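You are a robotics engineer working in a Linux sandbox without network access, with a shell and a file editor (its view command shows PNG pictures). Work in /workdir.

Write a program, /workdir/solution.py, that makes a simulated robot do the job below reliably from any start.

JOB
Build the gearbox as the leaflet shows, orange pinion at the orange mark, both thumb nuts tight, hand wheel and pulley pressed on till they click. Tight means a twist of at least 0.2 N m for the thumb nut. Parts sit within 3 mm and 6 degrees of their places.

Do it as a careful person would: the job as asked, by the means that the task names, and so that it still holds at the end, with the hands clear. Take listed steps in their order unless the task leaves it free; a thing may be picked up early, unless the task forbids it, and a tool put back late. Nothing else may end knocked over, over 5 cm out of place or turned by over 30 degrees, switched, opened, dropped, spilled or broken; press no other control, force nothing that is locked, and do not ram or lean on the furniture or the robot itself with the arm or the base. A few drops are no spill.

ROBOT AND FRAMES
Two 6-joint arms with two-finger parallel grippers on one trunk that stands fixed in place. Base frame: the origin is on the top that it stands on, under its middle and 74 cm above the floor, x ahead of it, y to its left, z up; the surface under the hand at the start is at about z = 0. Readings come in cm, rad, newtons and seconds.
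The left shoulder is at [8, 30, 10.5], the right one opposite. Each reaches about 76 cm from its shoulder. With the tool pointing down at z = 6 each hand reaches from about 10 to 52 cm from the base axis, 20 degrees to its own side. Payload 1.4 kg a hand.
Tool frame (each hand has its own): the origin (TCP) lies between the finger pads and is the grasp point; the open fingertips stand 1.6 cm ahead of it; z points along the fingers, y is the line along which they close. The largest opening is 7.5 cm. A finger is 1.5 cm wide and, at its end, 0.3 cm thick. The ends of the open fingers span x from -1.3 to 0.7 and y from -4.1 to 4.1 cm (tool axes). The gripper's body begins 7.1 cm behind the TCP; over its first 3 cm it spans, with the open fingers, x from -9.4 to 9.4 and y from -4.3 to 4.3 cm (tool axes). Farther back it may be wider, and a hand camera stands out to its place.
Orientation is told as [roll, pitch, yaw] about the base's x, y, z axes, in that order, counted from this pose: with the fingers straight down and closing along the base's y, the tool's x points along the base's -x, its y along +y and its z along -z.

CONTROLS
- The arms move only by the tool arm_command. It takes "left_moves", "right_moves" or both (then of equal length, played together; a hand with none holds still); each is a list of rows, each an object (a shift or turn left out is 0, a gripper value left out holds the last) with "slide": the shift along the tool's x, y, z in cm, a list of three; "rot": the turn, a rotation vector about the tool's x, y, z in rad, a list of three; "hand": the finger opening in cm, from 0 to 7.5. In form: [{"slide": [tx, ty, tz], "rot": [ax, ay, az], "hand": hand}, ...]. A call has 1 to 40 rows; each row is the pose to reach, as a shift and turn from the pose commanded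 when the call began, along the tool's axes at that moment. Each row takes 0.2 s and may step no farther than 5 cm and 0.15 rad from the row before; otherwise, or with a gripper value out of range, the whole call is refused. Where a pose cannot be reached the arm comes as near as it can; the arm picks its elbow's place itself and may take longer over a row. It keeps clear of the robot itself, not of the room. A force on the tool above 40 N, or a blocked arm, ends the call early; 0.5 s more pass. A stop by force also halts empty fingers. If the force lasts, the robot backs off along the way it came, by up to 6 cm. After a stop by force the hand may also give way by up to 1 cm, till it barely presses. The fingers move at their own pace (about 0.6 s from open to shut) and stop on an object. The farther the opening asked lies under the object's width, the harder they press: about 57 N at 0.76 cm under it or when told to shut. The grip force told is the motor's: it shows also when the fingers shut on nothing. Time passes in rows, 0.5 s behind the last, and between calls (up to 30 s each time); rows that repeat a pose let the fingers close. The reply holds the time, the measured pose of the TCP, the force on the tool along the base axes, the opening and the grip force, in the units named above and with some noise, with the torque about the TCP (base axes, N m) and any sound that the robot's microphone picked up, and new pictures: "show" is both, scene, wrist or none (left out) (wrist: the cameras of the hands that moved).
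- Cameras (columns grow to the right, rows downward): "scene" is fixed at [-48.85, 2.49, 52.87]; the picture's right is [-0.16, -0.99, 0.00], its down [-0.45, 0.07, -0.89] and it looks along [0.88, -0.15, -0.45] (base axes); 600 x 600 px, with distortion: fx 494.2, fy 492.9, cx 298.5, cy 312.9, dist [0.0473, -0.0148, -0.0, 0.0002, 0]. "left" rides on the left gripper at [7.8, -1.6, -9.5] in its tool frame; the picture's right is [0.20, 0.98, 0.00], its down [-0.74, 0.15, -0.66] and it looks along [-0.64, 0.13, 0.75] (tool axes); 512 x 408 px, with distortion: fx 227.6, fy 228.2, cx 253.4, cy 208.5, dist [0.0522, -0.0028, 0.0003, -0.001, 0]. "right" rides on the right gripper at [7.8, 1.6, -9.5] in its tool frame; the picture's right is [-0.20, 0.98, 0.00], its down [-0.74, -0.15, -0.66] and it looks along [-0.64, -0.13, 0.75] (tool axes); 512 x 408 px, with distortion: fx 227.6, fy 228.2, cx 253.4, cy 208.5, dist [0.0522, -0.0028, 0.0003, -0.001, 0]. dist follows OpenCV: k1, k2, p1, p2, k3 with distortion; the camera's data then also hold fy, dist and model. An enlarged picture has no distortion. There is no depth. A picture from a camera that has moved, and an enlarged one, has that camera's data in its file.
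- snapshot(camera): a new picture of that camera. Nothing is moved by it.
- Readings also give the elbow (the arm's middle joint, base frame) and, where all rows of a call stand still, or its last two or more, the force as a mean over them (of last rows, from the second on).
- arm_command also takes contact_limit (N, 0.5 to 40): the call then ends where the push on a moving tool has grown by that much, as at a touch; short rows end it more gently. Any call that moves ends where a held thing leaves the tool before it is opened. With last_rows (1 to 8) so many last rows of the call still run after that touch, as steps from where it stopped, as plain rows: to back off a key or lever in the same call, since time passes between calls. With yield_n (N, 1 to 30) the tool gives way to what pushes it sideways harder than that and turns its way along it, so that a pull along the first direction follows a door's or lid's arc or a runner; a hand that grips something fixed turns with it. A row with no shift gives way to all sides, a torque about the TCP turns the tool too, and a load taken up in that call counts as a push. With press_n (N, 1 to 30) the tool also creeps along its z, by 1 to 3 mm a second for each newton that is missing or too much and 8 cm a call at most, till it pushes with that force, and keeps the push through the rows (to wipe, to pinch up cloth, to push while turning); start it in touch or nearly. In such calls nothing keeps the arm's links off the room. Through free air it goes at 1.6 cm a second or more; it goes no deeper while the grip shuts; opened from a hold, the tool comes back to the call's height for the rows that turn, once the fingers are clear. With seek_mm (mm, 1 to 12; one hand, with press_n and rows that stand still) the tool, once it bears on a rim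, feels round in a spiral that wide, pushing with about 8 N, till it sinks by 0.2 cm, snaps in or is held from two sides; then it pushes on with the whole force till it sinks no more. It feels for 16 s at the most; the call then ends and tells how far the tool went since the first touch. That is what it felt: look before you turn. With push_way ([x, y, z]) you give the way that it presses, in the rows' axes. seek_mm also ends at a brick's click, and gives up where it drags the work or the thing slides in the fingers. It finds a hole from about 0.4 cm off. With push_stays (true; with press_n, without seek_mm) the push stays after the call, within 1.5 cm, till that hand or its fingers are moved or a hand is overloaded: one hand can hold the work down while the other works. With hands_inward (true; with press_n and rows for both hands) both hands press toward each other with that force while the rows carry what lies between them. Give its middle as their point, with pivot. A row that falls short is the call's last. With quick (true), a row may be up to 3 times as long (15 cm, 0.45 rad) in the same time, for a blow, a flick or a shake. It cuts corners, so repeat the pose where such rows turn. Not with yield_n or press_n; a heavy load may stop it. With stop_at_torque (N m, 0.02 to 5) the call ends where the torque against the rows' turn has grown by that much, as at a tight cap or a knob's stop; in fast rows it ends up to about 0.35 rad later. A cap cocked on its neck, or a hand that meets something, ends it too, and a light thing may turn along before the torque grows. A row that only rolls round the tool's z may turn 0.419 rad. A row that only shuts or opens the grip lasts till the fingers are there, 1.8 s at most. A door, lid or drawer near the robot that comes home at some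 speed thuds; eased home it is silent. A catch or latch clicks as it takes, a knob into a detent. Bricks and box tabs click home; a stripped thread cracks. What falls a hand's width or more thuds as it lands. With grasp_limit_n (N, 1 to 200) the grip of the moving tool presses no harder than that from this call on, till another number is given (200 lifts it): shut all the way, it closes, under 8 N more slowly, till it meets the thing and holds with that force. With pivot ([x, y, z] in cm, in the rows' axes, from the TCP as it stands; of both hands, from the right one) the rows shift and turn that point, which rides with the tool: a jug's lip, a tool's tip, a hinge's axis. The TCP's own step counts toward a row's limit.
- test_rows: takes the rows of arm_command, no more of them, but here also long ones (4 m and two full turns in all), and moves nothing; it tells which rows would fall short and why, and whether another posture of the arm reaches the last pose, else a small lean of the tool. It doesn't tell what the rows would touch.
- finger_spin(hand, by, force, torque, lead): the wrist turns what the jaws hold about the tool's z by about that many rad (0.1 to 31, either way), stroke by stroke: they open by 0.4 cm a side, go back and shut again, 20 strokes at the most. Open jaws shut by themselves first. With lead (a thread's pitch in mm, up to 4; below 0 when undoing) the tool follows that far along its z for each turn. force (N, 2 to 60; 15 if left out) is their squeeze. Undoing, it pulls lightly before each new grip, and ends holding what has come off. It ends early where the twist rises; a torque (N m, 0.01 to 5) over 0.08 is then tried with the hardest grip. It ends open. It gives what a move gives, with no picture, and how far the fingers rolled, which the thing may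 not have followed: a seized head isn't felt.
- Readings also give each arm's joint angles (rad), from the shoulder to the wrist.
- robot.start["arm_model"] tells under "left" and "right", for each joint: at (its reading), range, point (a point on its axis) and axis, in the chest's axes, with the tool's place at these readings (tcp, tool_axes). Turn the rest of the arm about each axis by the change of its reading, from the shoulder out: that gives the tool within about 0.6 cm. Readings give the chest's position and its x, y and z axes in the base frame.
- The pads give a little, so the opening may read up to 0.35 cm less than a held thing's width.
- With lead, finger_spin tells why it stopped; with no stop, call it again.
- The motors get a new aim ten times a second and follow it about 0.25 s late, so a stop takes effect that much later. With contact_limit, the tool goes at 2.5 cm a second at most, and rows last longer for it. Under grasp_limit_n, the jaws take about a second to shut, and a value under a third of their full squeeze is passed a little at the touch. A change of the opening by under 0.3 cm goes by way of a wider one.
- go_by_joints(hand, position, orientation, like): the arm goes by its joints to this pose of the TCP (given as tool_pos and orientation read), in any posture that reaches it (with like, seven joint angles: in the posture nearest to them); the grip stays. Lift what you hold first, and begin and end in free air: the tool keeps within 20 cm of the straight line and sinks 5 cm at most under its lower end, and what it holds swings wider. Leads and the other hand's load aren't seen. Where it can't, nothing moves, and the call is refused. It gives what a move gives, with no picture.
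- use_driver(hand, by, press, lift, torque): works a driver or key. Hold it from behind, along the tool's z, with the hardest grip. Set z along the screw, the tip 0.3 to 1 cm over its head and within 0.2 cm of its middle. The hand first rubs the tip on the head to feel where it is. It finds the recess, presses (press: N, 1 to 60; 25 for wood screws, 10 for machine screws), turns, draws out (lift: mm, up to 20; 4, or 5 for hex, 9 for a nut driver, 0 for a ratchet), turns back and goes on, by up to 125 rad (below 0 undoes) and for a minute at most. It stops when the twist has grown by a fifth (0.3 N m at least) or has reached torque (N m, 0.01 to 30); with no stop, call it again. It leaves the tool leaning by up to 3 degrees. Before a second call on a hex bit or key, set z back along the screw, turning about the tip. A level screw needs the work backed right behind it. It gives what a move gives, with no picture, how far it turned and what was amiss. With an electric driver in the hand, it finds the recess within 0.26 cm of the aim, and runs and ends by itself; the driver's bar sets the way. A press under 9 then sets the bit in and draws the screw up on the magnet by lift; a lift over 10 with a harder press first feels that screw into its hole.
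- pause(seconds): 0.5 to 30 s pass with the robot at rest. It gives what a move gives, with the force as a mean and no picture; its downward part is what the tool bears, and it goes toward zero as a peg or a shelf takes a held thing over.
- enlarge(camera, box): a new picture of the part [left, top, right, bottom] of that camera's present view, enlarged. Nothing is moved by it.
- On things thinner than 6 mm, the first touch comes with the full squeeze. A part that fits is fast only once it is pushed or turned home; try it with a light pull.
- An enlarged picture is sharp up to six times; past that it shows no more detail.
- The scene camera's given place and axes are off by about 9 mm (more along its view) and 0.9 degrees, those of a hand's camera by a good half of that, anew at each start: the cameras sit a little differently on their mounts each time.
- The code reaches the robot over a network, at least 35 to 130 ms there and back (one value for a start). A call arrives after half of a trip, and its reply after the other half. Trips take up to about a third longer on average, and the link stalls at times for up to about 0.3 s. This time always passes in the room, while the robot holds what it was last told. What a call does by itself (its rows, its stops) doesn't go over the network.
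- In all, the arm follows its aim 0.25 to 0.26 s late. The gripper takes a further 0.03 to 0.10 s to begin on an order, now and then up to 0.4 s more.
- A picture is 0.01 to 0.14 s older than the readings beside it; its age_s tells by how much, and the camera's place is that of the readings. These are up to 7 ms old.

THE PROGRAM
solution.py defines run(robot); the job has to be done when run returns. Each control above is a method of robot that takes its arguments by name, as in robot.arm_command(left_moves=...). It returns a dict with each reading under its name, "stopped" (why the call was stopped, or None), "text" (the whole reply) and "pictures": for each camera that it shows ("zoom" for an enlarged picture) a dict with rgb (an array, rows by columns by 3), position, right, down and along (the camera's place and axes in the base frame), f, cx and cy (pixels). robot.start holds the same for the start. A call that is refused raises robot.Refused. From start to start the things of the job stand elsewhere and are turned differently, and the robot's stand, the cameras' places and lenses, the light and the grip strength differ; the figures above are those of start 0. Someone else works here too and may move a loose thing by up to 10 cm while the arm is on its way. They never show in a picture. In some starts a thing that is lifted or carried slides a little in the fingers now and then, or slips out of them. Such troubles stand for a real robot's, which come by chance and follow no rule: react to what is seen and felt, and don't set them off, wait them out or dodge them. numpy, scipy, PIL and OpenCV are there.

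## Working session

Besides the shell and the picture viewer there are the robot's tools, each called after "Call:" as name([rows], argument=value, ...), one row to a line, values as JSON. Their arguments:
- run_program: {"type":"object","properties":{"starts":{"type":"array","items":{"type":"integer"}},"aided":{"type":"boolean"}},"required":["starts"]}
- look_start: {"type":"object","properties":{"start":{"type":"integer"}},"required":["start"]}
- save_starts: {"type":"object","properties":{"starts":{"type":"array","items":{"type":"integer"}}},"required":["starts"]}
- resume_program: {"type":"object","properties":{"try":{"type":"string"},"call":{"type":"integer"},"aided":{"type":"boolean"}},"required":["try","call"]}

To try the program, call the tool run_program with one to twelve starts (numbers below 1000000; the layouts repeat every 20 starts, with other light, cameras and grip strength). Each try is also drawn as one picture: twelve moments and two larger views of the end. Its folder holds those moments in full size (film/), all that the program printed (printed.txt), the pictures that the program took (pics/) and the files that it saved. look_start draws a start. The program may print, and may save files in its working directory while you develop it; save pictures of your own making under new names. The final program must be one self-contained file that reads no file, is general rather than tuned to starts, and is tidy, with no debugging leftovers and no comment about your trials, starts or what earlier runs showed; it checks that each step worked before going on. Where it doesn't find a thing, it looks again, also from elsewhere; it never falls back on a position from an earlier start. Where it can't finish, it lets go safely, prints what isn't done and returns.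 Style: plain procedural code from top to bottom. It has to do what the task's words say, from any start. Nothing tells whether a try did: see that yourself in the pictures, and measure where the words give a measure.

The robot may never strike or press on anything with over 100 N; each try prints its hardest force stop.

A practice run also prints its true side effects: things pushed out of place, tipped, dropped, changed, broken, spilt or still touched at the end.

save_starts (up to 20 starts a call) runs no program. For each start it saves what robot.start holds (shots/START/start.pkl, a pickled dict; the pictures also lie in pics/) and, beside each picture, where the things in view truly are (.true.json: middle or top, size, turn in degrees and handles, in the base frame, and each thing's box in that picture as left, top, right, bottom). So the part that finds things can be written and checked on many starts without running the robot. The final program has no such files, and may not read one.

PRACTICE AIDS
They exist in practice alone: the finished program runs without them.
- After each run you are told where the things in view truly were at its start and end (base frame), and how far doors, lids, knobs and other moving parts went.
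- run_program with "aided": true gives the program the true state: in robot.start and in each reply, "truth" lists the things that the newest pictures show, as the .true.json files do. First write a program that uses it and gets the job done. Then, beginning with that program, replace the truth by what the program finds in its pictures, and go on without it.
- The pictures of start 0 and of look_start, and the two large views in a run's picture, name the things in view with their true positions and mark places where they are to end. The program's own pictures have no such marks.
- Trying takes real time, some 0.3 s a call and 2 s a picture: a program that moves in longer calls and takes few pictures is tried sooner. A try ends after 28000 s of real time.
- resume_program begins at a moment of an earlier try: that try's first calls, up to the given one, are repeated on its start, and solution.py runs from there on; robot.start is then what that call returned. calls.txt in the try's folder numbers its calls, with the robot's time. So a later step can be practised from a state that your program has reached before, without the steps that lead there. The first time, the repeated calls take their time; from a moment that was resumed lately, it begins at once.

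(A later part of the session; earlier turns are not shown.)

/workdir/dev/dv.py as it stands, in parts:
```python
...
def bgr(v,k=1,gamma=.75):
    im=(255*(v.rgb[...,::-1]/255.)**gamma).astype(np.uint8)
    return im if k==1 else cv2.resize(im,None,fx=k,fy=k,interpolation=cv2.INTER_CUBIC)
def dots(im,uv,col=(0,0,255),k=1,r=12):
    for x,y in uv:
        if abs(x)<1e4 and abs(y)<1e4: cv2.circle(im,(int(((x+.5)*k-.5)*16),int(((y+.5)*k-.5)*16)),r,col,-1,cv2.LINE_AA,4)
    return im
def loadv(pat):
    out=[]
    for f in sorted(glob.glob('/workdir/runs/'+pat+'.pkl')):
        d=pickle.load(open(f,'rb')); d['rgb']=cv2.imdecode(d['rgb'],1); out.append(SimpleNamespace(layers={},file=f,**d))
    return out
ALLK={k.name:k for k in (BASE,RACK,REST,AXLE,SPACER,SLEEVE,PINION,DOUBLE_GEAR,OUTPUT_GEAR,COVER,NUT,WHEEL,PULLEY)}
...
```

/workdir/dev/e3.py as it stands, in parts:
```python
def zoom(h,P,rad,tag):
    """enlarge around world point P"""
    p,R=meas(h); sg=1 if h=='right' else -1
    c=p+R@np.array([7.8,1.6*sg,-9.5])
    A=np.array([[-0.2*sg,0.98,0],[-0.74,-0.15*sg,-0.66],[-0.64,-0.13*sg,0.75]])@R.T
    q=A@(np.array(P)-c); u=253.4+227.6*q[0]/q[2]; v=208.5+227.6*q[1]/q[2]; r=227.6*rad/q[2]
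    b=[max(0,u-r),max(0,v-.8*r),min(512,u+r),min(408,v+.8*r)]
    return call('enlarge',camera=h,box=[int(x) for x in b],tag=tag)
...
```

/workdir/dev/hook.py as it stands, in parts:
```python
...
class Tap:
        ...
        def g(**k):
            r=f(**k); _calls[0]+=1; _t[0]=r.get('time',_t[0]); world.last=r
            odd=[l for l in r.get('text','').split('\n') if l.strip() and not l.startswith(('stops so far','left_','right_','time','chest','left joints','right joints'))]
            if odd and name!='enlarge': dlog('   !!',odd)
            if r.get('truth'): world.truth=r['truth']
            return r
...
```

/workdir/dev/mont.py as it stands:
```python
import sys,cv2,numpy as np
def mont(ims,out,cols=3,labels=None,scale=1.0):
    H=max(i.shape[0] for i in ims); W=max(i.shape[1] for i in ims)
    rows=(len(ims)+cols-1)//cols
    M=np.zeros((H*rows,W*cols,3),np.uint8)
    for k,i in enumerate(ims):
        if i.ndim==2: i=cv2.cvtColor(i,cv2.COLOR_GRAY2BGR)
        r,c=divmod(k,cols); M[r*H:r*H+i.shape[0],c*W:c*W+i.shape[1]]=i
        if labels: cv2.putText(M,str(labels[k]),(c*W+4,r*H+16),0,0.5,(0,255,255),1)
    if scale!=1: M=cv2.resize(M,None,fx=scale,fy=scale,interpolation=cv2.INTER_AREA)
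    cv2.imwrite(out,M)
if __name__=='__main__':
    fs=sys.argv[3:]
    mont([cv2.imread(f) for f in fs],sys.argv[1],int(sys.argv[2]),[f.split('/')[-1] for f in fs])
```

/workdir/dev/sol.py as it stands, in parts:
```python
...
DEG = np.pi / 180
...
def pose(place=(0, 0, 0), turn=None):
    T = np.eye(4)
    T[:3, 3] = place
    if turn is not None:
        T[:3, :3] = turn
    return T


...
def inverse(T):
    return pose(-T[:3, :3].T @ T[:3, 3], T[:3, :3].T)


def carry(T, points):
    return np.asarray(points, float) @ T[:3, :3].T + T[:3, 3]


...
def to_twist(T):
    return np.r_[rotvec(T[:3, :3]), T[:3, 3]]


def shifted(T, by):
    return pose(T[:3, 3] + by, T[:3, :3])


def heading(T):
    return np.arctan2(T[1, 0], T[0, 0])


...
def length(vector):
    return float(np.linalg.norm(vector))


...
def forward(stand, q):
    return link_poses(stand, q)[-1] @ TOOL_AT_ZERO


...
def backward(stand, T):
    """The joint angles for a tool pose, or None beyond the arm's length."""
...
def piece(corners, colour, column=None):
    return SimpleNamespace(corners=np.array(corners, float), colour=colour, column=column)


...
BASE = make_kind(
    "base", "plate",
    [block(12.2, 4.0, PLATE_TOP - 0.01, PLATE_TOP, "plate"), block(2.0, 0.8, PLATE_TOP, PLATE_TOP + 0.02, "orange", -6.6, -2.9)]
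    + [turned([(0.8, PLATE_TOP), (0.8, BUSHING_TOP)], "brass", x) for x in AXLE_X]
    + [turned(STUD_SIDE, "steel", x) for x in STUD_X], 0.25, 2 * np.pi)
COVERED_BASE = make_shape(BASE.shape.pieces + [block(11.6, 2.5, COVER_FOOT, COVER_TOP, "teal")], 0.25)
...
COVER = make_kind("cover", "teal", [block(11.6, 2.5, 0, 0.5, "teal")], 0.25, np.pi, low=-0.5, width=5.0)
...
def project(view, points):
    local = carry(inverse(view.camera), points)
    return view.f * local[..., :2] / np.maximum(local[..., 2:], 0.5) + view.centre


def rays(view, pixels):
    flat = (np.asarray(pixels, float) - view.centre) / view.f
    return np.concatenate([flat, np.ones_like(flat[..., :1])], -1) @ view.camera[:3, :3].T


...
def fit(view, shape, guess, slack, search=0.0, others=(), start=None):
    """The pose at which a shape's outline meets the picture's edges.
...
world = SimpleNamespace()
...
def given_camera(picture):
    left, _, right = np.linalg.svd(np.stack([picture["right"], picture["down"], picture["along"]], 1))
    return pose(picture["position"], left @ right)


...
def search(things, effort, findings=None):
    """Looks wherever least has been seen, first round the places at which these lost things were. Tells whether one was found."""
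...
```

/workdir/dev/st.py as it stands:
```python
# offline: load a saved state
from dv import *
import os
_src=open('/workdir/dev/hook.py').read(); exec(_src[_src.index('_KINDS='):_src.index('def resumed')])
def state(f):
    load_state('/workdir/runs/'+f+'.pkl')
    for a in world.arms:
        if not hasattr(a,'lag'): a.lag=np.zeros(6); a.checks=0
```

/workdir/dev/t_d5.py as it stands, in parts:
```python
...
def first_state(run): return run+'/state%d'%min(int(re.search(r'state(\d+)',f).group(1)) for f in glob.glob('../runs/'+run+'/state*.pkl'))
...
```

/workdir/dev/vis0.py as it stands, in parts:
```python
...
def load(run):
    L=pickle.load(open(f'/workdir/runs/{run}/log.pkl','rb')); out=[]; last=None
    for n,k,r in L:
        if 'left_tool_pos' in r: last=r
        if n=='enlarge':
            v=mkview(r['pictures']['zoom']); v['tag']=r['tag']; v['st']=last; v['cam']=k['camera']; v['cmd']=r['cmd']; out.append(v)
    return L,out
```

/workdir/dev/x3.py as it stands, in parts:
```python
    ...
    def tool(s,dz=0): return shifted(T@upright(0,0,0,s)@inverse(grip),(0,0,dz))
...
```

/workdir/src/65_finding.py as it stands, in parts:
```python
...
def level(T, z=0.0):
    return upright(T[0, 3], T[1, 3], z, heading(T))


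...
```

View /tmp/a.png

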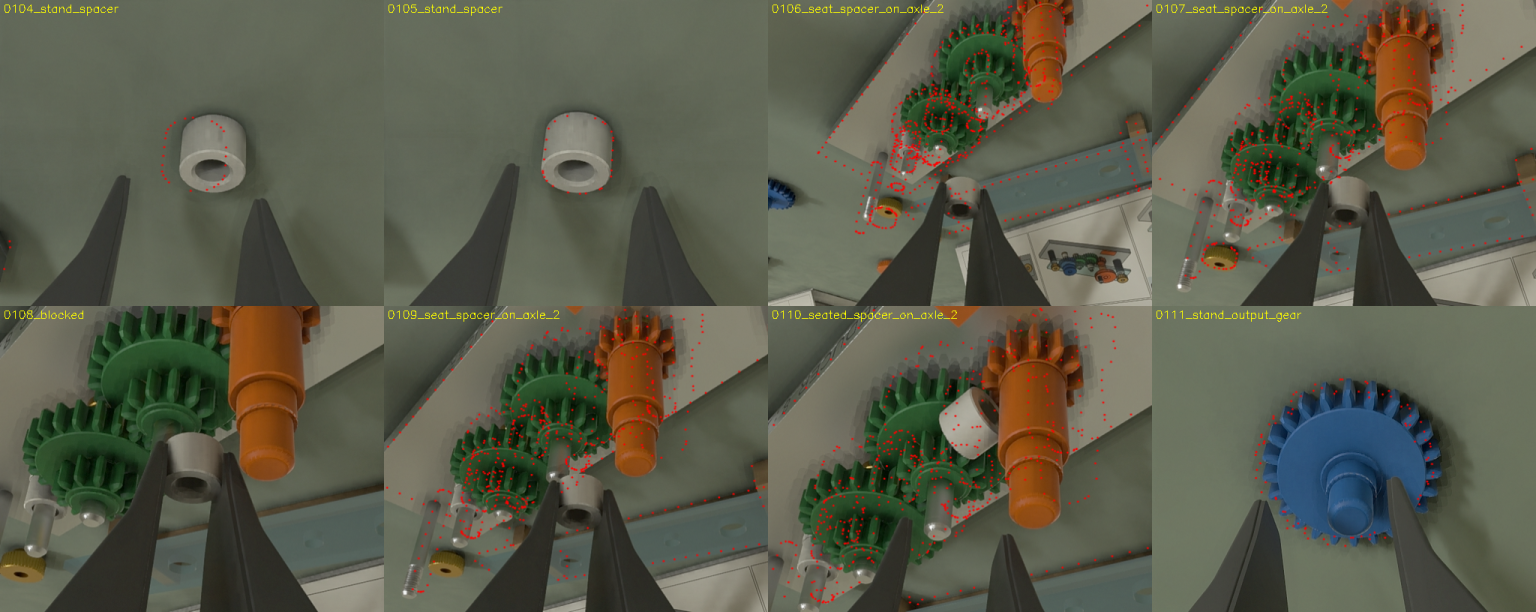

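```bash
cd /workdir; cat src/30_vision.py; cat dev/dv.py | head -40
```

```text
# --------------------------------------------------------------------------------------- vision
# Tints are the logarithms of red over green, blue over green and brightness, taken against the
# table's. Each colour has the range of tints it takes in light and shade.

TABLE_RGB = np.array([100.0, 108.0, 88.0])
COLOURS = {
    "table": ((-0.06, -0.1, -0.9), (0.05, 0.06, 0.4)),
    "plate": ((0.07, -0.03, -0.4), (0.17, 0.2, 0.9)),
    "orange": ((0.5, -1.3, -1.0), (1.3, -0.1, 0.7)),
    "brass": ((0.22, -1.4, -1.0), (0.52, -0.35, 0.8)),
    "green": ((-1.2, -0.9, -1.5), (-0.3, -0.1, 0.4)),
    "blue": ((-0.9, 0.5, -1.5), (-0.15, 1.1, 0.4)),
    "paper": ((0.04, 0.0, 0.05), (0.18, 0.22, 1.0)),
    "white": ((0.07, 0.02, -0.7), (0.2, 0.22, 1.0)),
    "black": ((-0.05, 0.03, -3.0), (0.2, 0.35, -0.8)),
    "finger": ((0.0, 0.06, -3.0), (0.2, 0.35, -0.2)),
    "grey": ((-0.02, 0.13, -0.9), (0.12, 0.32, 0.1)),
    "teal": ((-0.4, 0.08, -0.7), (-0.08, 0.35, 0.3)),
    "wood": ((0.3, -0.45, -0.7), (0.6, -0.1, 0.4)),
}
TINT_SLACK = np.array([0.04, 0.06, 0.15], np.float32)
# The mixes of red, green and blue that rise at the edge of a coloured thing, but not at a shadow's.
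EDGE_MIXES = {"orange": (1.3, -1.0, -0.3), "brass": (0.7, 0.4, -1.25), "green": (-1.4, 1.9, -0.7),
              "blue": (-1.0, -0.2, 1.35), "teal": (-2.6, 0.8, 2.0), "grey": (0.3, -2.6, 2.85)}


def shades(view):
    if "shades" not in view.layers:
        view.layers["shades"] = cv2.GaussianBlur(np.float32(view.rgb * (TABLE_RGB / view.arm.table)), (0, 0), 0.7)
    return view.layers["shades"]


def tints(view):
    if "tints" not in view.layers:
        logs = cv2.log(shades(view) + 8) - np.float32(np.log(TABLE_RGB + 8))
        view.layers["tints"] = cv2.transform(logs, np.array([[1, -1, 0], [0, -1, 1], [0.35, 0.45, 0.2]]))
    return view.layers["tints"]


def likeness(view, colour):
    """How much each pixel looks like the colour, from 0 to 1."""
    if colour not in view.layers:
        low, high = np.float32(COLOURS[colour])
        beyond = (tints(view) - np.clip(tints(view), low, high)) / TINT_SLACK
        view.layers[colour] = 1 / (1 + cv2.transform(beyond * beyond, np.ones((1, 3))))
    return view.layers[colour]


def sample(image, pixels):
    grid = pixels.reshape(len(pixels), -1, 2).astype(np.float32)
    values = cv2.remap(image, grid, None, cv2.INTER_LINEAR, borderMode=cv2.BORDER_REPLICATE)
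    return values.reshape(pixels.shape[:-1] + image.shape[2:])


def project(view, points):
    local = carry(inverse(view.camera), points)
    return view.f * local[..., :2] / np.maximum(local[..., 2:], 0.5) + view.centre


def rays(view, pixels):
    flat = (np.asarray(pixels, float) - view.centre) / view.f
    return np.concatenate([flat, np.ones_like(flat[..., :1])], -1) @ view.camera[:3, :3].T


def on_level(view, pixels, z):
    """Where the lines of sight through the pixels meet the level z."""
    ways, eye = rays(view, pixels), view.camera[:3, 3]
    return eye + ways * (z - eye[2]) / np.minimum(ways[..., 2:], -0.02)


def in_picture(view, pixels, margin=3):
    return np.all((pixels > margin) & (pixels < np.array(view.rgb.shape[1::-1]) - margin), -1)


def hit_depths(view, pixels, shape, T, swell=0.0):
    """For each line of sight and each piece, the depth at which they meet."""
    normals = shape.faces[:, :3] @ T[:3, :3].T
    room = np.float32(swell - shape.faces[:, 3] - normals @ (view.camera[:3, 3] - T[:3, 3]))
    slopes = np.float32(rays(view, pixels)) @ np.float32(normals.T) + np.float32(1e-9)
    depths = room / slopes
    entry = np.maximum.reduceat(np.where(slopes < 0, depths, -np.inf), shape.first_face, axis=1)
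    leave = np.minimum.reduceat(np.where(slopes > 0, depths, np.inf), shape.first_face, axis=1)
    return np.where((entry < leave) & (entry > 0), entry, np.inf)


def outline(view, shape, T, others=()):
    """The visible points of a shape's outline, with their pixels, outward normals and colours."""
    sight = carry(inverse(T), view.camera[:3, 3]) - shape.edges[:, :3]
    facing = np.stack([(sight * shape.edges[:, k:k + 3]).sum(1) for k in (6, 9)])
    chosen = np.flatnonzero(facing[0] * facing[1] < 0)
    edges, colours = shape.edges[chosen], shape.colours[shape.owner[chosen]]
    points = carry(T, edges[:, :3])
    pixels = project(view, points)
    middles = np.array([p.corners.mean(0) for p in shape.pieces])[shape.owner[chosen]]
    normals = (project(view, carry(T, edges[:, :3] + 0.01 * edges[:, 3:6])) - pixels)[:, ::-1] * (1, -1)
    normals /= np.linalg.norm(normals, axis=1, keepdims=True) + 1e-9
    normals *= np.sign(((pixels - project(view, carry(T, middles))) * normals).sum(1))[:, None]
    depths = carry(inverse(view.camera), points)[:, 2:]
    seen = in_picture(view, pixels) & (depths[:, 0] > 3)
    for other, place in [(shape, T), *others]:
        hits = hit_depths(view, pixels + 1.5 * normals, other, place, 0.0 if other is shape else 0.02)
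        alike = (colours[:, None] == other.colours) & (hits < np.inf)
        seen &= ~((hits < depths - 0.25) | alike).any(1)
    for other, place in () if "finger" in shape.colours else hand_shapes(view.tool, view.gap):
        seen &= ~(hit_depths(view, pixels, other, place, 0.06) < depths - 0.1).any(1)
    return SimpleNamespace(points=edges[seen, :3], pixels=pixels[seen], normals=normals[seen], colours=colours[seen])


def edge_evidence(view, line, offsets):
    """The contrast across the outline, and how well the colours suit it, at offsets from it."""
    spots, step = line.pixels[:, None] + offsets, line.normals[:, None]
    change = sample(shades(view), spots - step) - sample(shades(view), spots + step)
    contrast = np.sqrt((change * change).sum(-1) + 4 * (change[..., 0] - change[..., 1]) ** 2)
    suits = np.full(contrast.shape, 0.5, np.float32)
    for colour in set(line.colours) & set(COLOURS):
        rows, layer = line.colours == colour, likeness(view, colour)
        inner, outer = (sample(layer, spots[rows] + side * view.blur * step[rows]) for side in (-1, 1))
        suits[rows] = inner * (1 - (0.5 if colour == "white" else 0.8) * outer)
        if colour in EDGE_MIXES:
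            contrast[rows] = np.maximum(change[rows] @ np.float32(EDGE_MIXES[colour]), 0)
    return contrast, suits


def thinned(line, most):
    rows = np.linspace(0, len(line.points) - 1, min(most, len(line.points))).astype(int)
    return SimpleNamespace(**{name: values[rows] for name, values in vars(line).items()})


def best_shift(view, line, reach, steps=12):
    """The shift in pixels that lays the outline best on the picture, and how well."""
    axis = np.linspace(-reach, reach, 2 * steps + 1)
    shifts = np.stack(np.meshgrid(axis, axis), -1).reshape(-1, 2)
    contrast, suits = edge_evidence(view, thinned(line, 120), shifts)
    scores = (suits * contrast / (contrast + 15)).mean(0) * (1 - 0.1 * (shifts ** 2).sum(1) / reach ** 2)
    return shifts[scores.argmax()], float(scores.max())


def edge_peaks(view, line, reach):
    """Along each normal, the places of the edges and their strength."""
    steps = np.arange(-np.ceil(reach), np.ceil(reach) + 0.1, 1.0)
    contrast, suits = edge_evidence(view, line, steps[:, None] * line.normals[:, None])
    before, here, after = contrast[:, :-2], contrast[:, 1:-1], contrast[:, 2:]
    places = steps[1:-1] + np.clip(0.5 * (before - after) / np.minimum(before - 2 * here + after, -1e-6), -0.5, 0.5)
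    return places, (here > before) * (here >= after) * suits[:, 1:-1] * here ** 2 / (here ** 2 + 12 ** 2)


def fit(view, shape, guess, slack, search=0.0, others=(), start=None):
    """The pose at which a shape's outline meets the picture's edges.

    slack says how far the pose may be from the guess: three turns and three shifts, in the shape's
    own axes. search is how far in cm the outline is looked for. The result has the pose, the share
    of the visible outline that was found, the share that is visible, and the information gained.
    """
    T, firmness = guess if start is None else start, np.diag(1 / np.square(slack))
    result = SimpleNamespace(pose=T, found=0.0, points=0, information=np.zeros((6, 6)), line=None)
    middle = shape.corners.mean(0)
    scale = view.f / max(3.0, carry(inverse(view.camera) @ T, middle)[2])
    line = outline(view, shape, T, others)
    if len(line.points) < 12:
        return result
    shift, _ = best_shift(view, line, max(search * scale, 2.0), int(np.clip(search * scale / 1.5, 3, 24)))
    for reach in (max(4.0, 0.2 * scale), max(3.5, 0.1 * scale), 3.5):
        line.pixels = line.pixels + shift
        places, strength = edge_peaks(view, line, reach)
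        for width in np.array([0.5, 0.35, 0.25, 0.2]) * reach:
            local = carry(inverse(view.camera) @ T, line.points)
            pixels = view.f * local[:, :2] / local[:, 2:] + view.centre
            misses = places - ((pixels + shift - line.pixels) * line.normals).sum(1)[:, None]
            weights = strength * np.exp(-0.5 * (misses / width) ** 2)
            support = weights.sum(1)
            miss = (weights * misses).sum(1) / (support + 1e-9) + line.normals @ shift
            across = np.c_[line.normals, -(local[:, :2] * line.normals).sum(1) / local[:, 2]] * view.f / local[:, 2:]
            across = across @ view.camera[:3, :3].T @ T[:3, :3]
            slopes = np.c_[np.cross(line.points, across), across]
            trust = support / (support + 0.2) * min(1.0, 40 / len(miss)) / (0.6 * width) ** 2
            swelling = trust @ slopes / (trust.sum() + (0.25 + 0.004 * scale) ** -2)
            weighted = (slopes - swelling) * trust[:, None]
            information, drift = weighted.T @ slopes, to_twist(inverse(guess) @ T)
            T = T @ from_twist(np.linalg.solve(information + firmness, weighted.T @ miss - firmness @ drift))
            shift = np.zeros(2)
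        result = SimpleNamespace(pose=T, found=float((support > 0.15).mean()), points=len(miss), information=information, line=line)
        line = outline(view, shape, T, others)
        if len(line.points) < 12:
            break
    return result
# offline helpers
import sys,glob,pickle,time
sys.path.insert(0,'/workdir/dev')
for _f in sorted(glob.glob('/workdir/src/*.py')): exec(compile(open(_f).read(),_f,'exec'))
from mont import mont
np.set_printoptions(precision=3,suppress=True,linewidth=170)
def bgr(v,k=1,gamma=.75):
    im=(255*(v.rgb[...,::-1]/255.)**gamma).astype(np.uint8)
    return im if k==1 else cv2.resize(im,None,fx=k,fy=k,interpolation=cv2.INTER_CUBIC)
def dots(im,uv,col=(0,0,255),k=1,r=12):
    for x,y in uv:
        if abs(x)<1e4 and abs(y)<1e4: cv2.circle(im,(int(((x+.5)*k-.5)*16),int(((y+.5)*k-.5)*16)),r,col,-1,cv2.LINE_AA,4)
    return im
def loadv(pat):
    out=[]
    for f in sorted(glob.glob('/workdir/runs/'+pat+'.pkl')):
        d=pickle.load(open(f,'rb')); d['rgb']=cv2.imdecode(d['rgb'],1); out.append(SimpleNamespace(layers={},file=f,**d))
    return out
ALLK={k.name:k for k in (BASE,RACK,REST,AXLE,SPACER,SLEEVE,PINION,DOUBLE_GEAR,OUTPUT_GEAR,COVER,NUT,WHEEL,PULLEY)}
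def keep(*a,**k): pass
def dlog(*a): pass
say=dlog
```

```bash
cd /workdir/dev; cat > t_f5.py <<'E'
from dv import *
def joined(placed,thin=1):
    pieces=[piece(carry(T,p.corners),p.colour) for s,T in placed for p in s.pieces]
    normals=[s.faces[:,:3]@T[:3,:3].T for s,T in placed]
    faces=np.vstack([np.c_[n,s.faces[:,3]-n@T[:3,3]] for n,(s,T) in zip(normals,placed)])
    fo=np.cumsum([0]+[len(s.faces) for s,T in placed]); po=np.cumsum([0]+[len(s.pieces) for s,T in placed])
    steps=[thin if len(s.pieces)>12 else 1 for s,T in placed]
    edges=np.vstack([np.c_[carry(T,s.edges[::k,:3]),(s.edges[::k,3:].reshape(-1,3)@T[:3,:3].T).reshape(-1,9)] for k,(s,T) in zip(steps,placed)])
    return SimpleNamespace(pieces=pieces,colours=np.concatenate([s.colours for s,T in placed]),faces=faces,first_face=np.concatenate([s.first_face+o for (s,T),o in zip(placed,fo)]),
        edges=edges,owner=np.concatenate([s.owner[::k]+o for k,(s,T),o in zip(steps,placed,po)]),corners=np.vstack([p.corners for p in pieces]))
def setup(v):
    B=v.base; built=[]
    for n,T in v.things:
        L=inverse(B)@T
        if n not in('base','axle rack','cover rest') and abs(L[0,3])<11 and abs(L[1,3])<1 and L[2,3]>0.2 and not (hasattr(v,'guess') and length(T-v.guess)<1e-6): built.append((ALLK[n].shape,L))
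    held=[(ALLK[v.kind].shape,v.tool@v.grip)] if hasattr(v,'grip') else [(ALLK[v.kind].shape,v.guess)]
    return built,held
SL=(0.004,0.004,0.01,0.3,0.3,0.08)
def old(v,g,built,held,search):
    cov=any(s is COVER.shape for s,_ in built)
    return fit(v,COVERED_BASE if cov else BASE.shape,g,SL,search,[(s,g@L) for s,L in built if s is not COVER.shape]+held)
def new(v,g,built,held,search,thin=5):
    return fit(v,joined([(BASE.shape,np.eye(4))]+built,thin),g,SL,search,held)
if __name__=='__main__':
    ims=[];lab=[]
    for v in loadv('027_start75/v/010[679]*'):
        built,held=setup(v)
        for f in (old,new):
            t=time.time(); r=f(v,level(v.base),built,held,1.0); t=time.time()-t
            im=bgr(v); dots(im,project(v,carry(r.pose,r.line.points))); ims.append(cv2.resize(im,(512,408))); lab.append('%s %.2f/%d'%(f.__name__,r.found,r.points))
            print(lab[-1],r.pose[:3,3],heading(r.pose)/DEG,'%.2fs'%t)
    mont(ims[::2]+ims[1::2],'/tmp/a.png',3,lab[::2]+lab[1::2],1)
E
python3 t_f5.py
```

```text
old 0.58/219 [ 33.664 -10.916  -0.451] -82.22598235339198 0.09s
new 0.42/566 [ 33.635 -11.105  -0.309] -81.59205595475086 0.28s
old 0.48/196 [ 33.757 -10.659  -0.083] -82.00859306339136 0.10s
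new 0.38/503 [ 33.589 -11.265   0.24 ] -81.99824766001805 0.22s
old 0.44/189 [ 33.784 -10.803  -0.059] -81.99612676141051 0.09s
new 0.38/475 [ 33.648 -11.256   0.189] -82.19070283771381 0.22s
```

View /tmp/a.png

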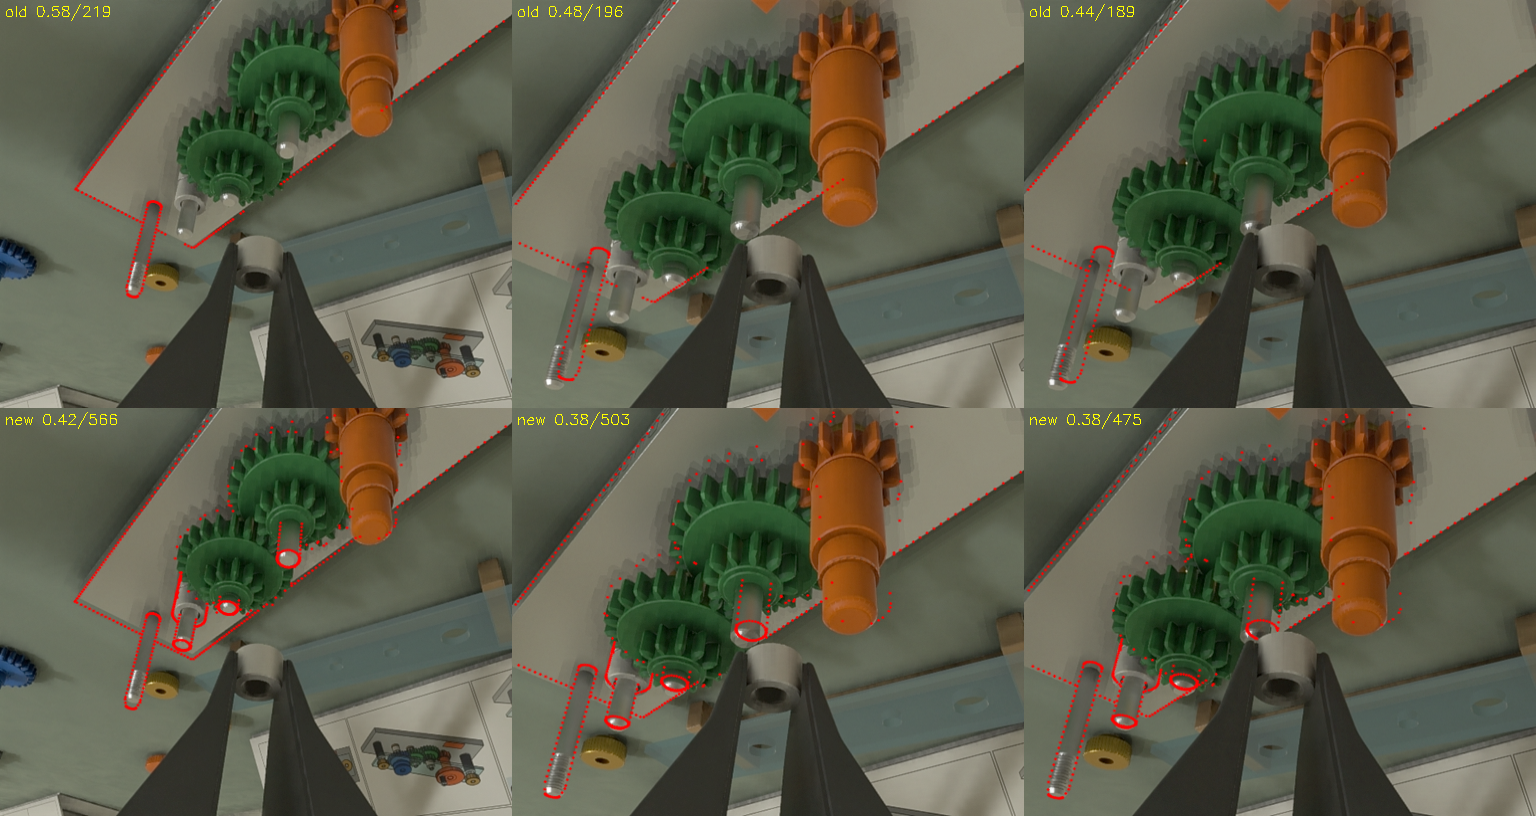

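```bash
cd /workdir/dev; cat > t_f6.py <<'E'
from t_f5 import *
def multi(v,g,built,held,search,thin=3,depths=(0,-0.7,0.7,-1.4,1.4),show=False):
    S=joined([(BASE.shape,np.eye(4))]+built,thin); way=v.camera[:3,:3]@(0,0,1); way=rays(v,[np.array(v.rgb.shape[1::-1])/2])[0]; way/=length(way)
    R=[fit(v,S,shifted(g,d*way),SL,search,held) for d in depths]
    if show: print([('%.2f'%r.found,np.round((r.pose-g)[:3,3]*10)) for r in R])
    return max(R,key=lambda r:r.found)
if __name__=='__main__':
    ims=[];lab=[]
    for v in loadv('027_start75/v/010[679]*'):
        built,held=setup(v)
        r=multi(v,level(v.base),built,held,1.0,show=True)
        im=bgr(v); dots(im,project(v,carry(r.pose,r.line.points))); ims.append(cv2.resize(im,(512,408))); lab.append('%.2f/%d'%(r.found,r.points))
        print(lab[-1],r.pose[:3,3],heading(r.pose)/DEG)
    mont(ims,'/tmp/a.png',3,lab,1)
E
python3 t_f6.py
```

```text
[('0.45', array([-1.,  6., -4.])), ('0.24', array([-5., 11.,  3.])), ('0.59', array([ 1.,  5., -7.])), ('0.16', array([-10.,  15.,   9.])), ('0.45', array([ 3.,  2., -9.]))]
0.59/645 [ 33.794 -11.293  -0.654] -82.03115427057823
[('0.36', array([ 0., -6.,  2.])), ('0.46', array([-2., -1.,  5.])), ('0.64', array([  2., -10.,  -0.])), ('0.26', array([-7.,  6.,  9.])), ('0.30', array([  7., -15.,  -6.]))]
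0.64/571 [ 33.906 -11.878  -0.016] -82.23837719314056
[('0.34', array([-1., -6.,  2.])), ('0.37', array([-4., -1.,  5.])), ('0.41', array([  2., -12.,  -2.])), ('0.25', array([-8.,  7.,  9.])), ('0.34', array([  5., -16.,  -6.]))]
0.41/549 [ 34.    -11.833  -0.181] -82.405966598417
```

View /tmp/a.png

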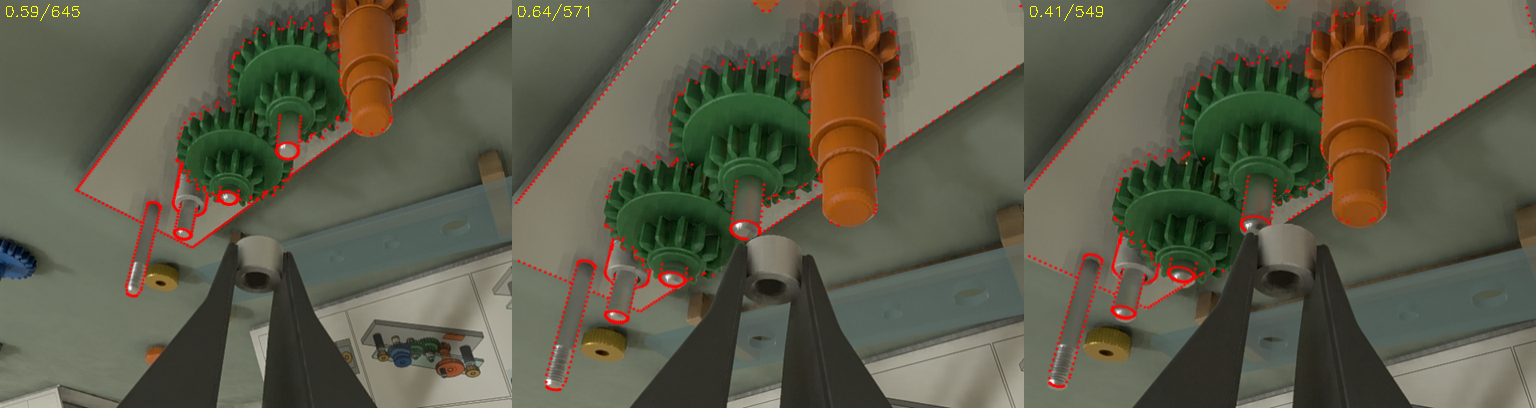

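```bash
cd /workdir/runs/027_start75; ls | head -30 | tr '\n' ' '; ls pics | wc -l; ls pics | sed -n '1,4p;200,204p'; sed -n '418,427p' calls.txt | cut -c1-150; cat pics/$(ls pics | grep json | sed -n 100p) | tr -d '\n ' | cut -c1-600
```

```text
calls.txt dlog.txt film film.png maps.pkl moves.txt pics printed.txt solution.py state1146.pkl state1169.pkl state140.pkl state164.pkl state188.pkl state230.pkl state293.pkl state317.pkl state341.pkl state363.pkl state386.pkl state410.pkl state442.pkl state582.pkl state607.pkl state630.pkl state655.pkl state901.pkl state98.pkl v 438
000_left.json
000_left.png
000_right.json
000_right.png
284_zoom.png
289_zoom.json
289_zoom.png
292_zoom.json
292_zoom.png
418 722.5 s arm_command
419 723.9 s arm_command
420 728.4 s arm_command
421 733.5 s arm_command
422 733.6 s enlarge
423 735.4 s arm_command
424 737.2 s arm_command
425 737.3 s enlarge
426 739.3 s arm_command
427 741.1 s arm_command
{"position":[32.51,-22.29,15.46],"right":[-0.994,0.1093,-0.0094],"down":[0.0596,0.6099,0.7901],"along":[0.092,0.7849,-0.6128],"f":548.6,"cx":276.2,"cy":261.2,"age_s":0.048}
```

```bash
cd /workdir/dev; cat > t_f7.py <<'E'
from st import *
import json,re
for run in ['027_start75','027_start71']:
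    state(run+'/state'+('98' if '75' in run else str(min(int(re.search(r'state(\d+)',f).group(1)) for f in glob.glob('../runs/'+run+'/state*.pkl')))))
    P={}
    for f in sorted(glob.glob('../runs/'+run+'/pics/*zoom.png')):
        im=cv2.imread(f); P[im[::40,::40,::-1].tobytes()]=json.load(open(f[:-3]+'json'))
    D=[]
    for v in loadv(run+'/v/*'):
        j=P.get(np.uint8(v.rgb[::40,::40]).tobytes())
        if j is None: continue
        arm=world.arms[v.arm.side=='right']
        C=given_camera(j); C2=forward(arm.nominal,v.q)@arm.mount
        d=to_twist(inverse(C2)@C); D.append((length(d[3:])*10,length(d[:3])/DEG,v.file[-30:],j['age_s']))
    print(len(D),np.median([d[0] for d in D]),np.median([d[1] for d in D]))
    for d in sorted(D)[::-1][:6]: print('  %.1f mm %.2f deg %s %s'%d)
E
python3 t_f7.py; python3 - <<'E'
import numpy as np
np.set_printoptions(precision=1,suppress=True,linewidth=200)
M=np.loadtxt('/workdir/runs/027_start75/moves.txt')
for r in M[(M[:,0]>=419)&(M[:,0]<=441)]:
    print(int(r[0]),'q',np.degrees(r[21:27]),'way',r[27:33],'aim-q',np.degrees(r[33:39]-r[21:27]))
E
```

```text
216 0.71878129170593 0.17280741402421723
  8.5 mm 1.20 deg 027_start75/v/0072_blocked.pkl 0.022
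  1.9 mm 0.40 deg ns/027_start75/v/0015_wide.pkl 0.045
  1.9 mm 0.38 deg /v/0175_seated_thumb_nut_1.pkl 0.047
  1.9 mm 0.65 deg 0106_seat_spacer_on_axle_2.pkl 0.048
  1.7 mm 0.37 deg /v/0179_seated_thumb_nut_1.pkl 0.037
  1.6 mm 0.36 deg /v/0180_seated_thumb_nut_1.pkl 0.044
170 0.7540734072050883 0.11975242239223577
  2.6 mm 0.40 deg t71/v/0133_stand_thumb_nut.pkl 0.037
  1.9 mm 0.15 deg ns/027_start71/v/0022_wide.pkl 0.032
  1.7 mm 0.22 deg /v/0160_seated_thumb_nut_2.pkl 0.028
  1.5 mm 0.09 deg 55_seated_spacer_on_axle_3.pkl 0.048
  1.4 mm 0.10 deg /v/0132_seated_thumb_nut_1.pkl 0.038
  1.4 mm 0.17 deg tart71/v/0108_seated_cover.pkl 0.035
419 q [ -1.2   8.9  26.3 -45.9   2.   -3.6] way [ 1. -1. -1.  1.  1. -1.] aim-q [ 0.4 -1.  -1.1  0.9  0.5 -0.4]
420 q [-15.6 -21.9  18.1 -10.6  -0.4  -0.6] way [-1. -1.  1.  1.  1.  1.] aim-q [ 0.1 -0.2  0.   1.4  1.1  1.3]
421 q [-52.4  51.1 -57.   -7.    2.4  -0.2] way [-1.  1. -1.  1.  1.  1.] aim-q [ 0.1  2.1 -1.9  1.6  0.3 -0.1]
423 q [-51.2  47.5 -39.4 -16.    2.6  -1.6] way [ 1. -1.  1. -1.  1. -1.] aim-q [ 0.5 -1.1 -3.  -0.1  0.4  0.4]
424 q [-51.   47.7 -43.9 -16.1   1.3  -0.7] way [ 1. -1.  1. -1.  1.  1.] aim-q [ 0.2 -1.5  2.5 -0.8  1.3  0.2]
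426 q [-50.7  46.4 -40.9 -16.6   1.9  -0.5] way [ 1. -1.  1. -1.  1.  1.] aim-q [ 0.2 -1.3  0.6 -0.6  0.7  0.4]
427 q [-51.   46.4 -41.1 -16.3   1.8  -1.2] way [ 1. -1.  1. -1.  1.  1.] aim-q [ 0.4 -1.2  0.8 -0.9  0.8  1.1]
428 q [-50.9  45.8 -40.7 -16.7   1.9  -1. ] way [ 1. -1.  1. -1.  1.  1.] aim-q [ 0.3 -0.6  0.5 -0.6  0.6  0.6]
429 q [-50.9  45.2 -37.1 -20.    2.   -0.8] way [ 1. -1.  1. -1.  1.  1.] aim-q [ 0.3 -0.5  0.9 -0.7  0.5  0.6]
431 q [-50.9  45.9 -41.3 -16.4   2.3  -0.7] way [ 1.  1. -1.  1.  1.  1.] aim-q [ 0.3  1.2 -1.3  1.1  0.3  0.5]
432 q [-50.8  45.4 -40.5 -16.9   1.9  -0.9] way [ 1. -1.  1. -1.  1.  1.] aim-q [ 0.2 -0.3  0.3 -0.4  0.8  1. ]
434 q [-51.1  45.5 -40.7 -16.5   2.   -0.8] way [ 1. -1.  1. -1.  1.  1.] aim-q [ 0.4 -0.6  0.8 -1.   0.5  0.4]
435 q [-51.1  45.8 -40.2 -17.2   1.8  -0.8] way [ 1. -1.  1. -1.  1.  1.] aim-q [ 0.4 -0.9  0.4 -0.2  0.7  0.8]
436 q [-50.7  45.9 -40.1 -17.1   2.2  -0.6] way [ 1. -1.  1. -1.  1.  1.] aim-q [ 0.  -1.   0.2 -0.3  0.4  0.6]
437 q [-51.3  45.2 -36.2 -20.4   2.   -1.2] way [-1. -1.  1. -1. -1. -1.] aim-q [-0.4 -0.8  0.3 -0.6 -0.6 -0.4]
438 q [-51.4  45.6 -34.7 -22.    1.9  -1.7] way [-1.  1.  1. -1. -1. -1.] aim-q [-0.4  1.   1.2 -1.7 -0.6 -0.4]
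441 q [-51.3  46.9 -43.  -14.8   1.9  -1.5] way [ 0.  1. -1.  1.  0.  0.] aim-q [-0.   0.5  0.  -0.1  0.2 -0.1]
```

```bash
cd /workdir/dev; cat > t_f7.py <<'E'
from st import *
import json,re
from t_d5 import first_state
for run in ['027_start75','027_start71','027_start78']:
    state(first_state(run))
    P={}
    for f in sorted(glob.glob('../runs/'+run+'/pics/*zoom.png')):
        im=cv2.imread(f); P[im[::40,::40,::-1].tobytes()]=json.load(open(f[:-3]+'json'))
    D={}
    for v in loadv(run+'/v/*'):
        j=P.get(np.uint8(v.rgb[::40,::40]).tobytes())
        if j is None or v.tag=='blocked': continue
        arm=world.arms[v.arm.side=='right']
        q=backward(arm.nominal,given_camera(j)@inverse(arm.mount))
        d=to_twist(inverse(forward(arm.nominal,v.q))@forward(arm.nominal,q))
        D.setdefault((arm.side,v.tag.split()[0]),[]).append(np.r_[(q-v.q)/DEG,(q-v.q)/DEG*v.way,d[3:]*10])
    np.set_printoptions(precision=2)
    for k,d in sorted(D.items()):
        d=np.array(d)
        if len(d)>12: print(run[-2:],k,len(d),'mean',d[:,:6].mean(0),'sd',d[:,:6].std(0),'xway',d[:,6:12].mean(0),'tcp',d[:,12:].mean(0),d[:,12:].std(0))
E
python3 t_f7.py
```

```text
75 ('left', 'seat') 15 mean [ 0.1   0.08 -0.15  0.01  0.15  0.1 ] sd [0.02 0.09 0.21 0.11 0.05 0.03] xway [ 0.04 -0.03 -0.04 -0.02  0.12  0.09] tcp [-0.4   0.51  0.02] [0.59 0.2  0.56]
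75 ('left', 'wide') 17 mean [ 0.17  0.07 -0.06 -0.02  0.19  0.2 ] sd [0.16 0.2  0.25 0.22 0.12 0.18] xway [-0.09  0.02  0.03 -0.06  0.08  0.12] tcp [-0.1   0.49  0.21] [0.28 0.41 0.31]
75 ('right', 'seat') 48 mean [-0.03  0.04 -0.04 -0.1  -0.04 -0.07] sd [0.05 0.08 0.09 0.08 0.09 0.07] xway [-0.03  0.03 -0.06  0.08 -0.02 -0.02] tcp [-0.45 -0.4   0.12] [0.27 0.34 0.27]
75 ('right', 'seated') 46 mean [-0.04  0.07 -0.11 -0.04 -0.13 -0.2 ] sd [0.05 0.07 0.1  0.08 0.11 0.14] xway [-0.03 -0.06 -0.09  0.03  0.07  0.18] tcp [-0.29 -0.76  0.01] [0.24 0.46 0.17]
75 ('right', 'stand') 32 mean [-0.    0.07 -0.11 -0.04  0.02 -0.03] sd [0.06 0.17 0.32 0.22 0.1  0.07] xway [-0.03  0.04  0.05  0.13  0.01  0.04] tcp [-0.29 -0.34  0.18] [0.45 0.44 0.19]
75 ('right', 'wide') 20 mean [-0.    0.01  0.03 -0.1   0.04 -0.02] sd [0.11 0.09 0.09 0.1  0.16 0.1 ] xway [ 0.01 -0.    0.    0.04  0.06  0.04] tcp [-0.2  -0.32  0.22] [0.37 0.35 0.22]
71 ('left', 'seat') 26 mean [-0.12  0.03 -0.09  0.1  -0.03 -0.05] sd [0.1  0.08 0.14 0.08 0.06 0.09] xway [-0.02  0.   -0.07 -0.06 -0.02 -0.05] tcp [-0.3  -0.68 -0.17] [0.28 0.42 0.18]
71 ('left', 'seated') 45 mean [ 0.05 -0.04  0.03  0.01  0.06  0.05] sd [0.16 0.08 0.13 0.13 0.09 0.13] xway [ 0.09  0.05  0.08  0.09 -0.05 -0.06] tcp [-0.4  -0.13 -0.14] [0.26 0.6  0.22]
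71 ('left', 'stand') 26 mean [ 0.01  0.06 -0.12  0.07  0.04  0.08] sd [0.1  0.1  0.19 0.12 0.06 0.1 ] xway [ 0.01  0.05 -0.06 -0.08  0.    0.  ] tcp [-0.33 -0.15 -0.15] [0.21 0.39 0.13]
71 ('left', 'wide') 15 mean [-0.11  0.01 -0.12  0.11 -0.02 -0.04] sd [0.19 0.18 0.18 0.13 0.11 0.19] xway [ 0.07 -0.02 -0.02 -0.    0.02 -0.02] tcp [-0.44 -0.58 -0.38] [0.34 0.51 0.25]
71 ('right', 'seat') 13 mean [ 0.07 -0.23  0.44 -0.19  0.09 -0.01] sd [0.03 0.12 0.23 0.13 0.05 0.04] xway [ 0.07  0.15  0.38  0.19  0.02 -0.01] tcp [0.6  0.49 0.1 ] [0.18 0.16 0.21]
71 ('right', 'stand') 17 mean [ 0.01  0.05 -0.05 -0.02  0.04 -0.05] sd [0.09 0.16 0.21 0.14 0.05 0.08] xway [ 0.02  0.05  0.12  0.02  0.02 -0.02] tcp [-0.12  0.04  0.31] [0.4  0.29 0.64]
71 ('right', 'wide') 18 mean [ 0.07 -0.06  0.07 -0.    0.09 -0.01] sd [0.1  0.11 0.15 0.1  0.07 0.1 ] xway [ 0.03  0.01  0.   -0.02  0.   -0.  ] tcp [0.16 0.28 0.01] [0.33 0.29 0.26]
78 ('left', 'seat') 22 mean [ 0.13  0.16 -0.25  0.1   0.04  0.12] sd [0.03 0.09 0.16 0.09 0.03 0.04] xway [ 0.    0.06 -0.11 -0.03  0.03  0.01] tcp [-0.63  0.7   0.08] [0.15 0.2  0.19]
78 ('left', 'seated') 26 mean [ 0.06  0.07 -0.13  0.08  0.02 -0.  ] sd [0.07 0.09 0.13 0.07 0.04 0.12] xway [ 0.04 -0.    0.08  0.02 -0.    0.08] tcp [-0.25  0.29 -0.07] [0.22 0.45 0.19]
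78 ('left', 'stand') 21 mean [ 0.04  0.15 -0.22  0.07  0.    0.02] sd [0.05 0.09 0.13 0.09 0.04 0.05] xway [-0.01  0.13 -0.15 -0.04 -0.01 -0.01] tcp [-0.51  0.45 -0.03] [0.2  0.33 0.23]
78 ('left', 'wide') 16 mean [ 0.18  0.17 -0.15 -0.02  0.08  0.16] sd [0.18 0.15 0.19 0.13 0.1  0.16] xway [-0.09 -0.01  0.03  0.05  0.01 -0.  ] tcp [-0.5   0.79  0.23] [0.32 0.61 0.29]
78 ('right', 'seat') 18 mean [-0.13  0.06 -0.1  -0.05 -0.07 -0.13] sd [0.07 0.09 0.13 0.05 0.09 0.09] xway [-0.13 -0.   -0.1   0.05  0.    0.01] tcp [-0.01 -0.89 -0.06] [0.31 0.42 0.11]
78 ('right', 'seated') 25 mean [-0.13  0.11 -0.16 -0.01 -0.12 -0.18] sd [0.06 0.09 0.13 0.06 0.09 0.1 ] xway [-0.05 -0.1  -0.12 -0.02  0.09  0.16] tcp [ 0.14 -0.99 -0.05] [0.16 0.38 0.14]
78 ('right', 'stand') 18 mean [ 0.   -0.01  0.01 -0.07  0.01 -0.02] sd [0.05 0.07 0.11 0.08 0.07 0.05] xway [-0.01 -0.03  0.03  0.06  0.02  0.  ] tcp [-0.05 -0.26  0.1 ] [0.26 0.39 0.17]
78 ('right', 'wide') 15 mean [-0.1   0.03  0.02 -0.09 -0.01 -0.06] sd [0.14 0.1  0.09 0.07 0.12 0.11] xway [-0.07 -0.02  0.02  0.02  0.06  0.  ] tcp [-0.16 -0.49  0.18] [0.25 0.41 0.25]
```

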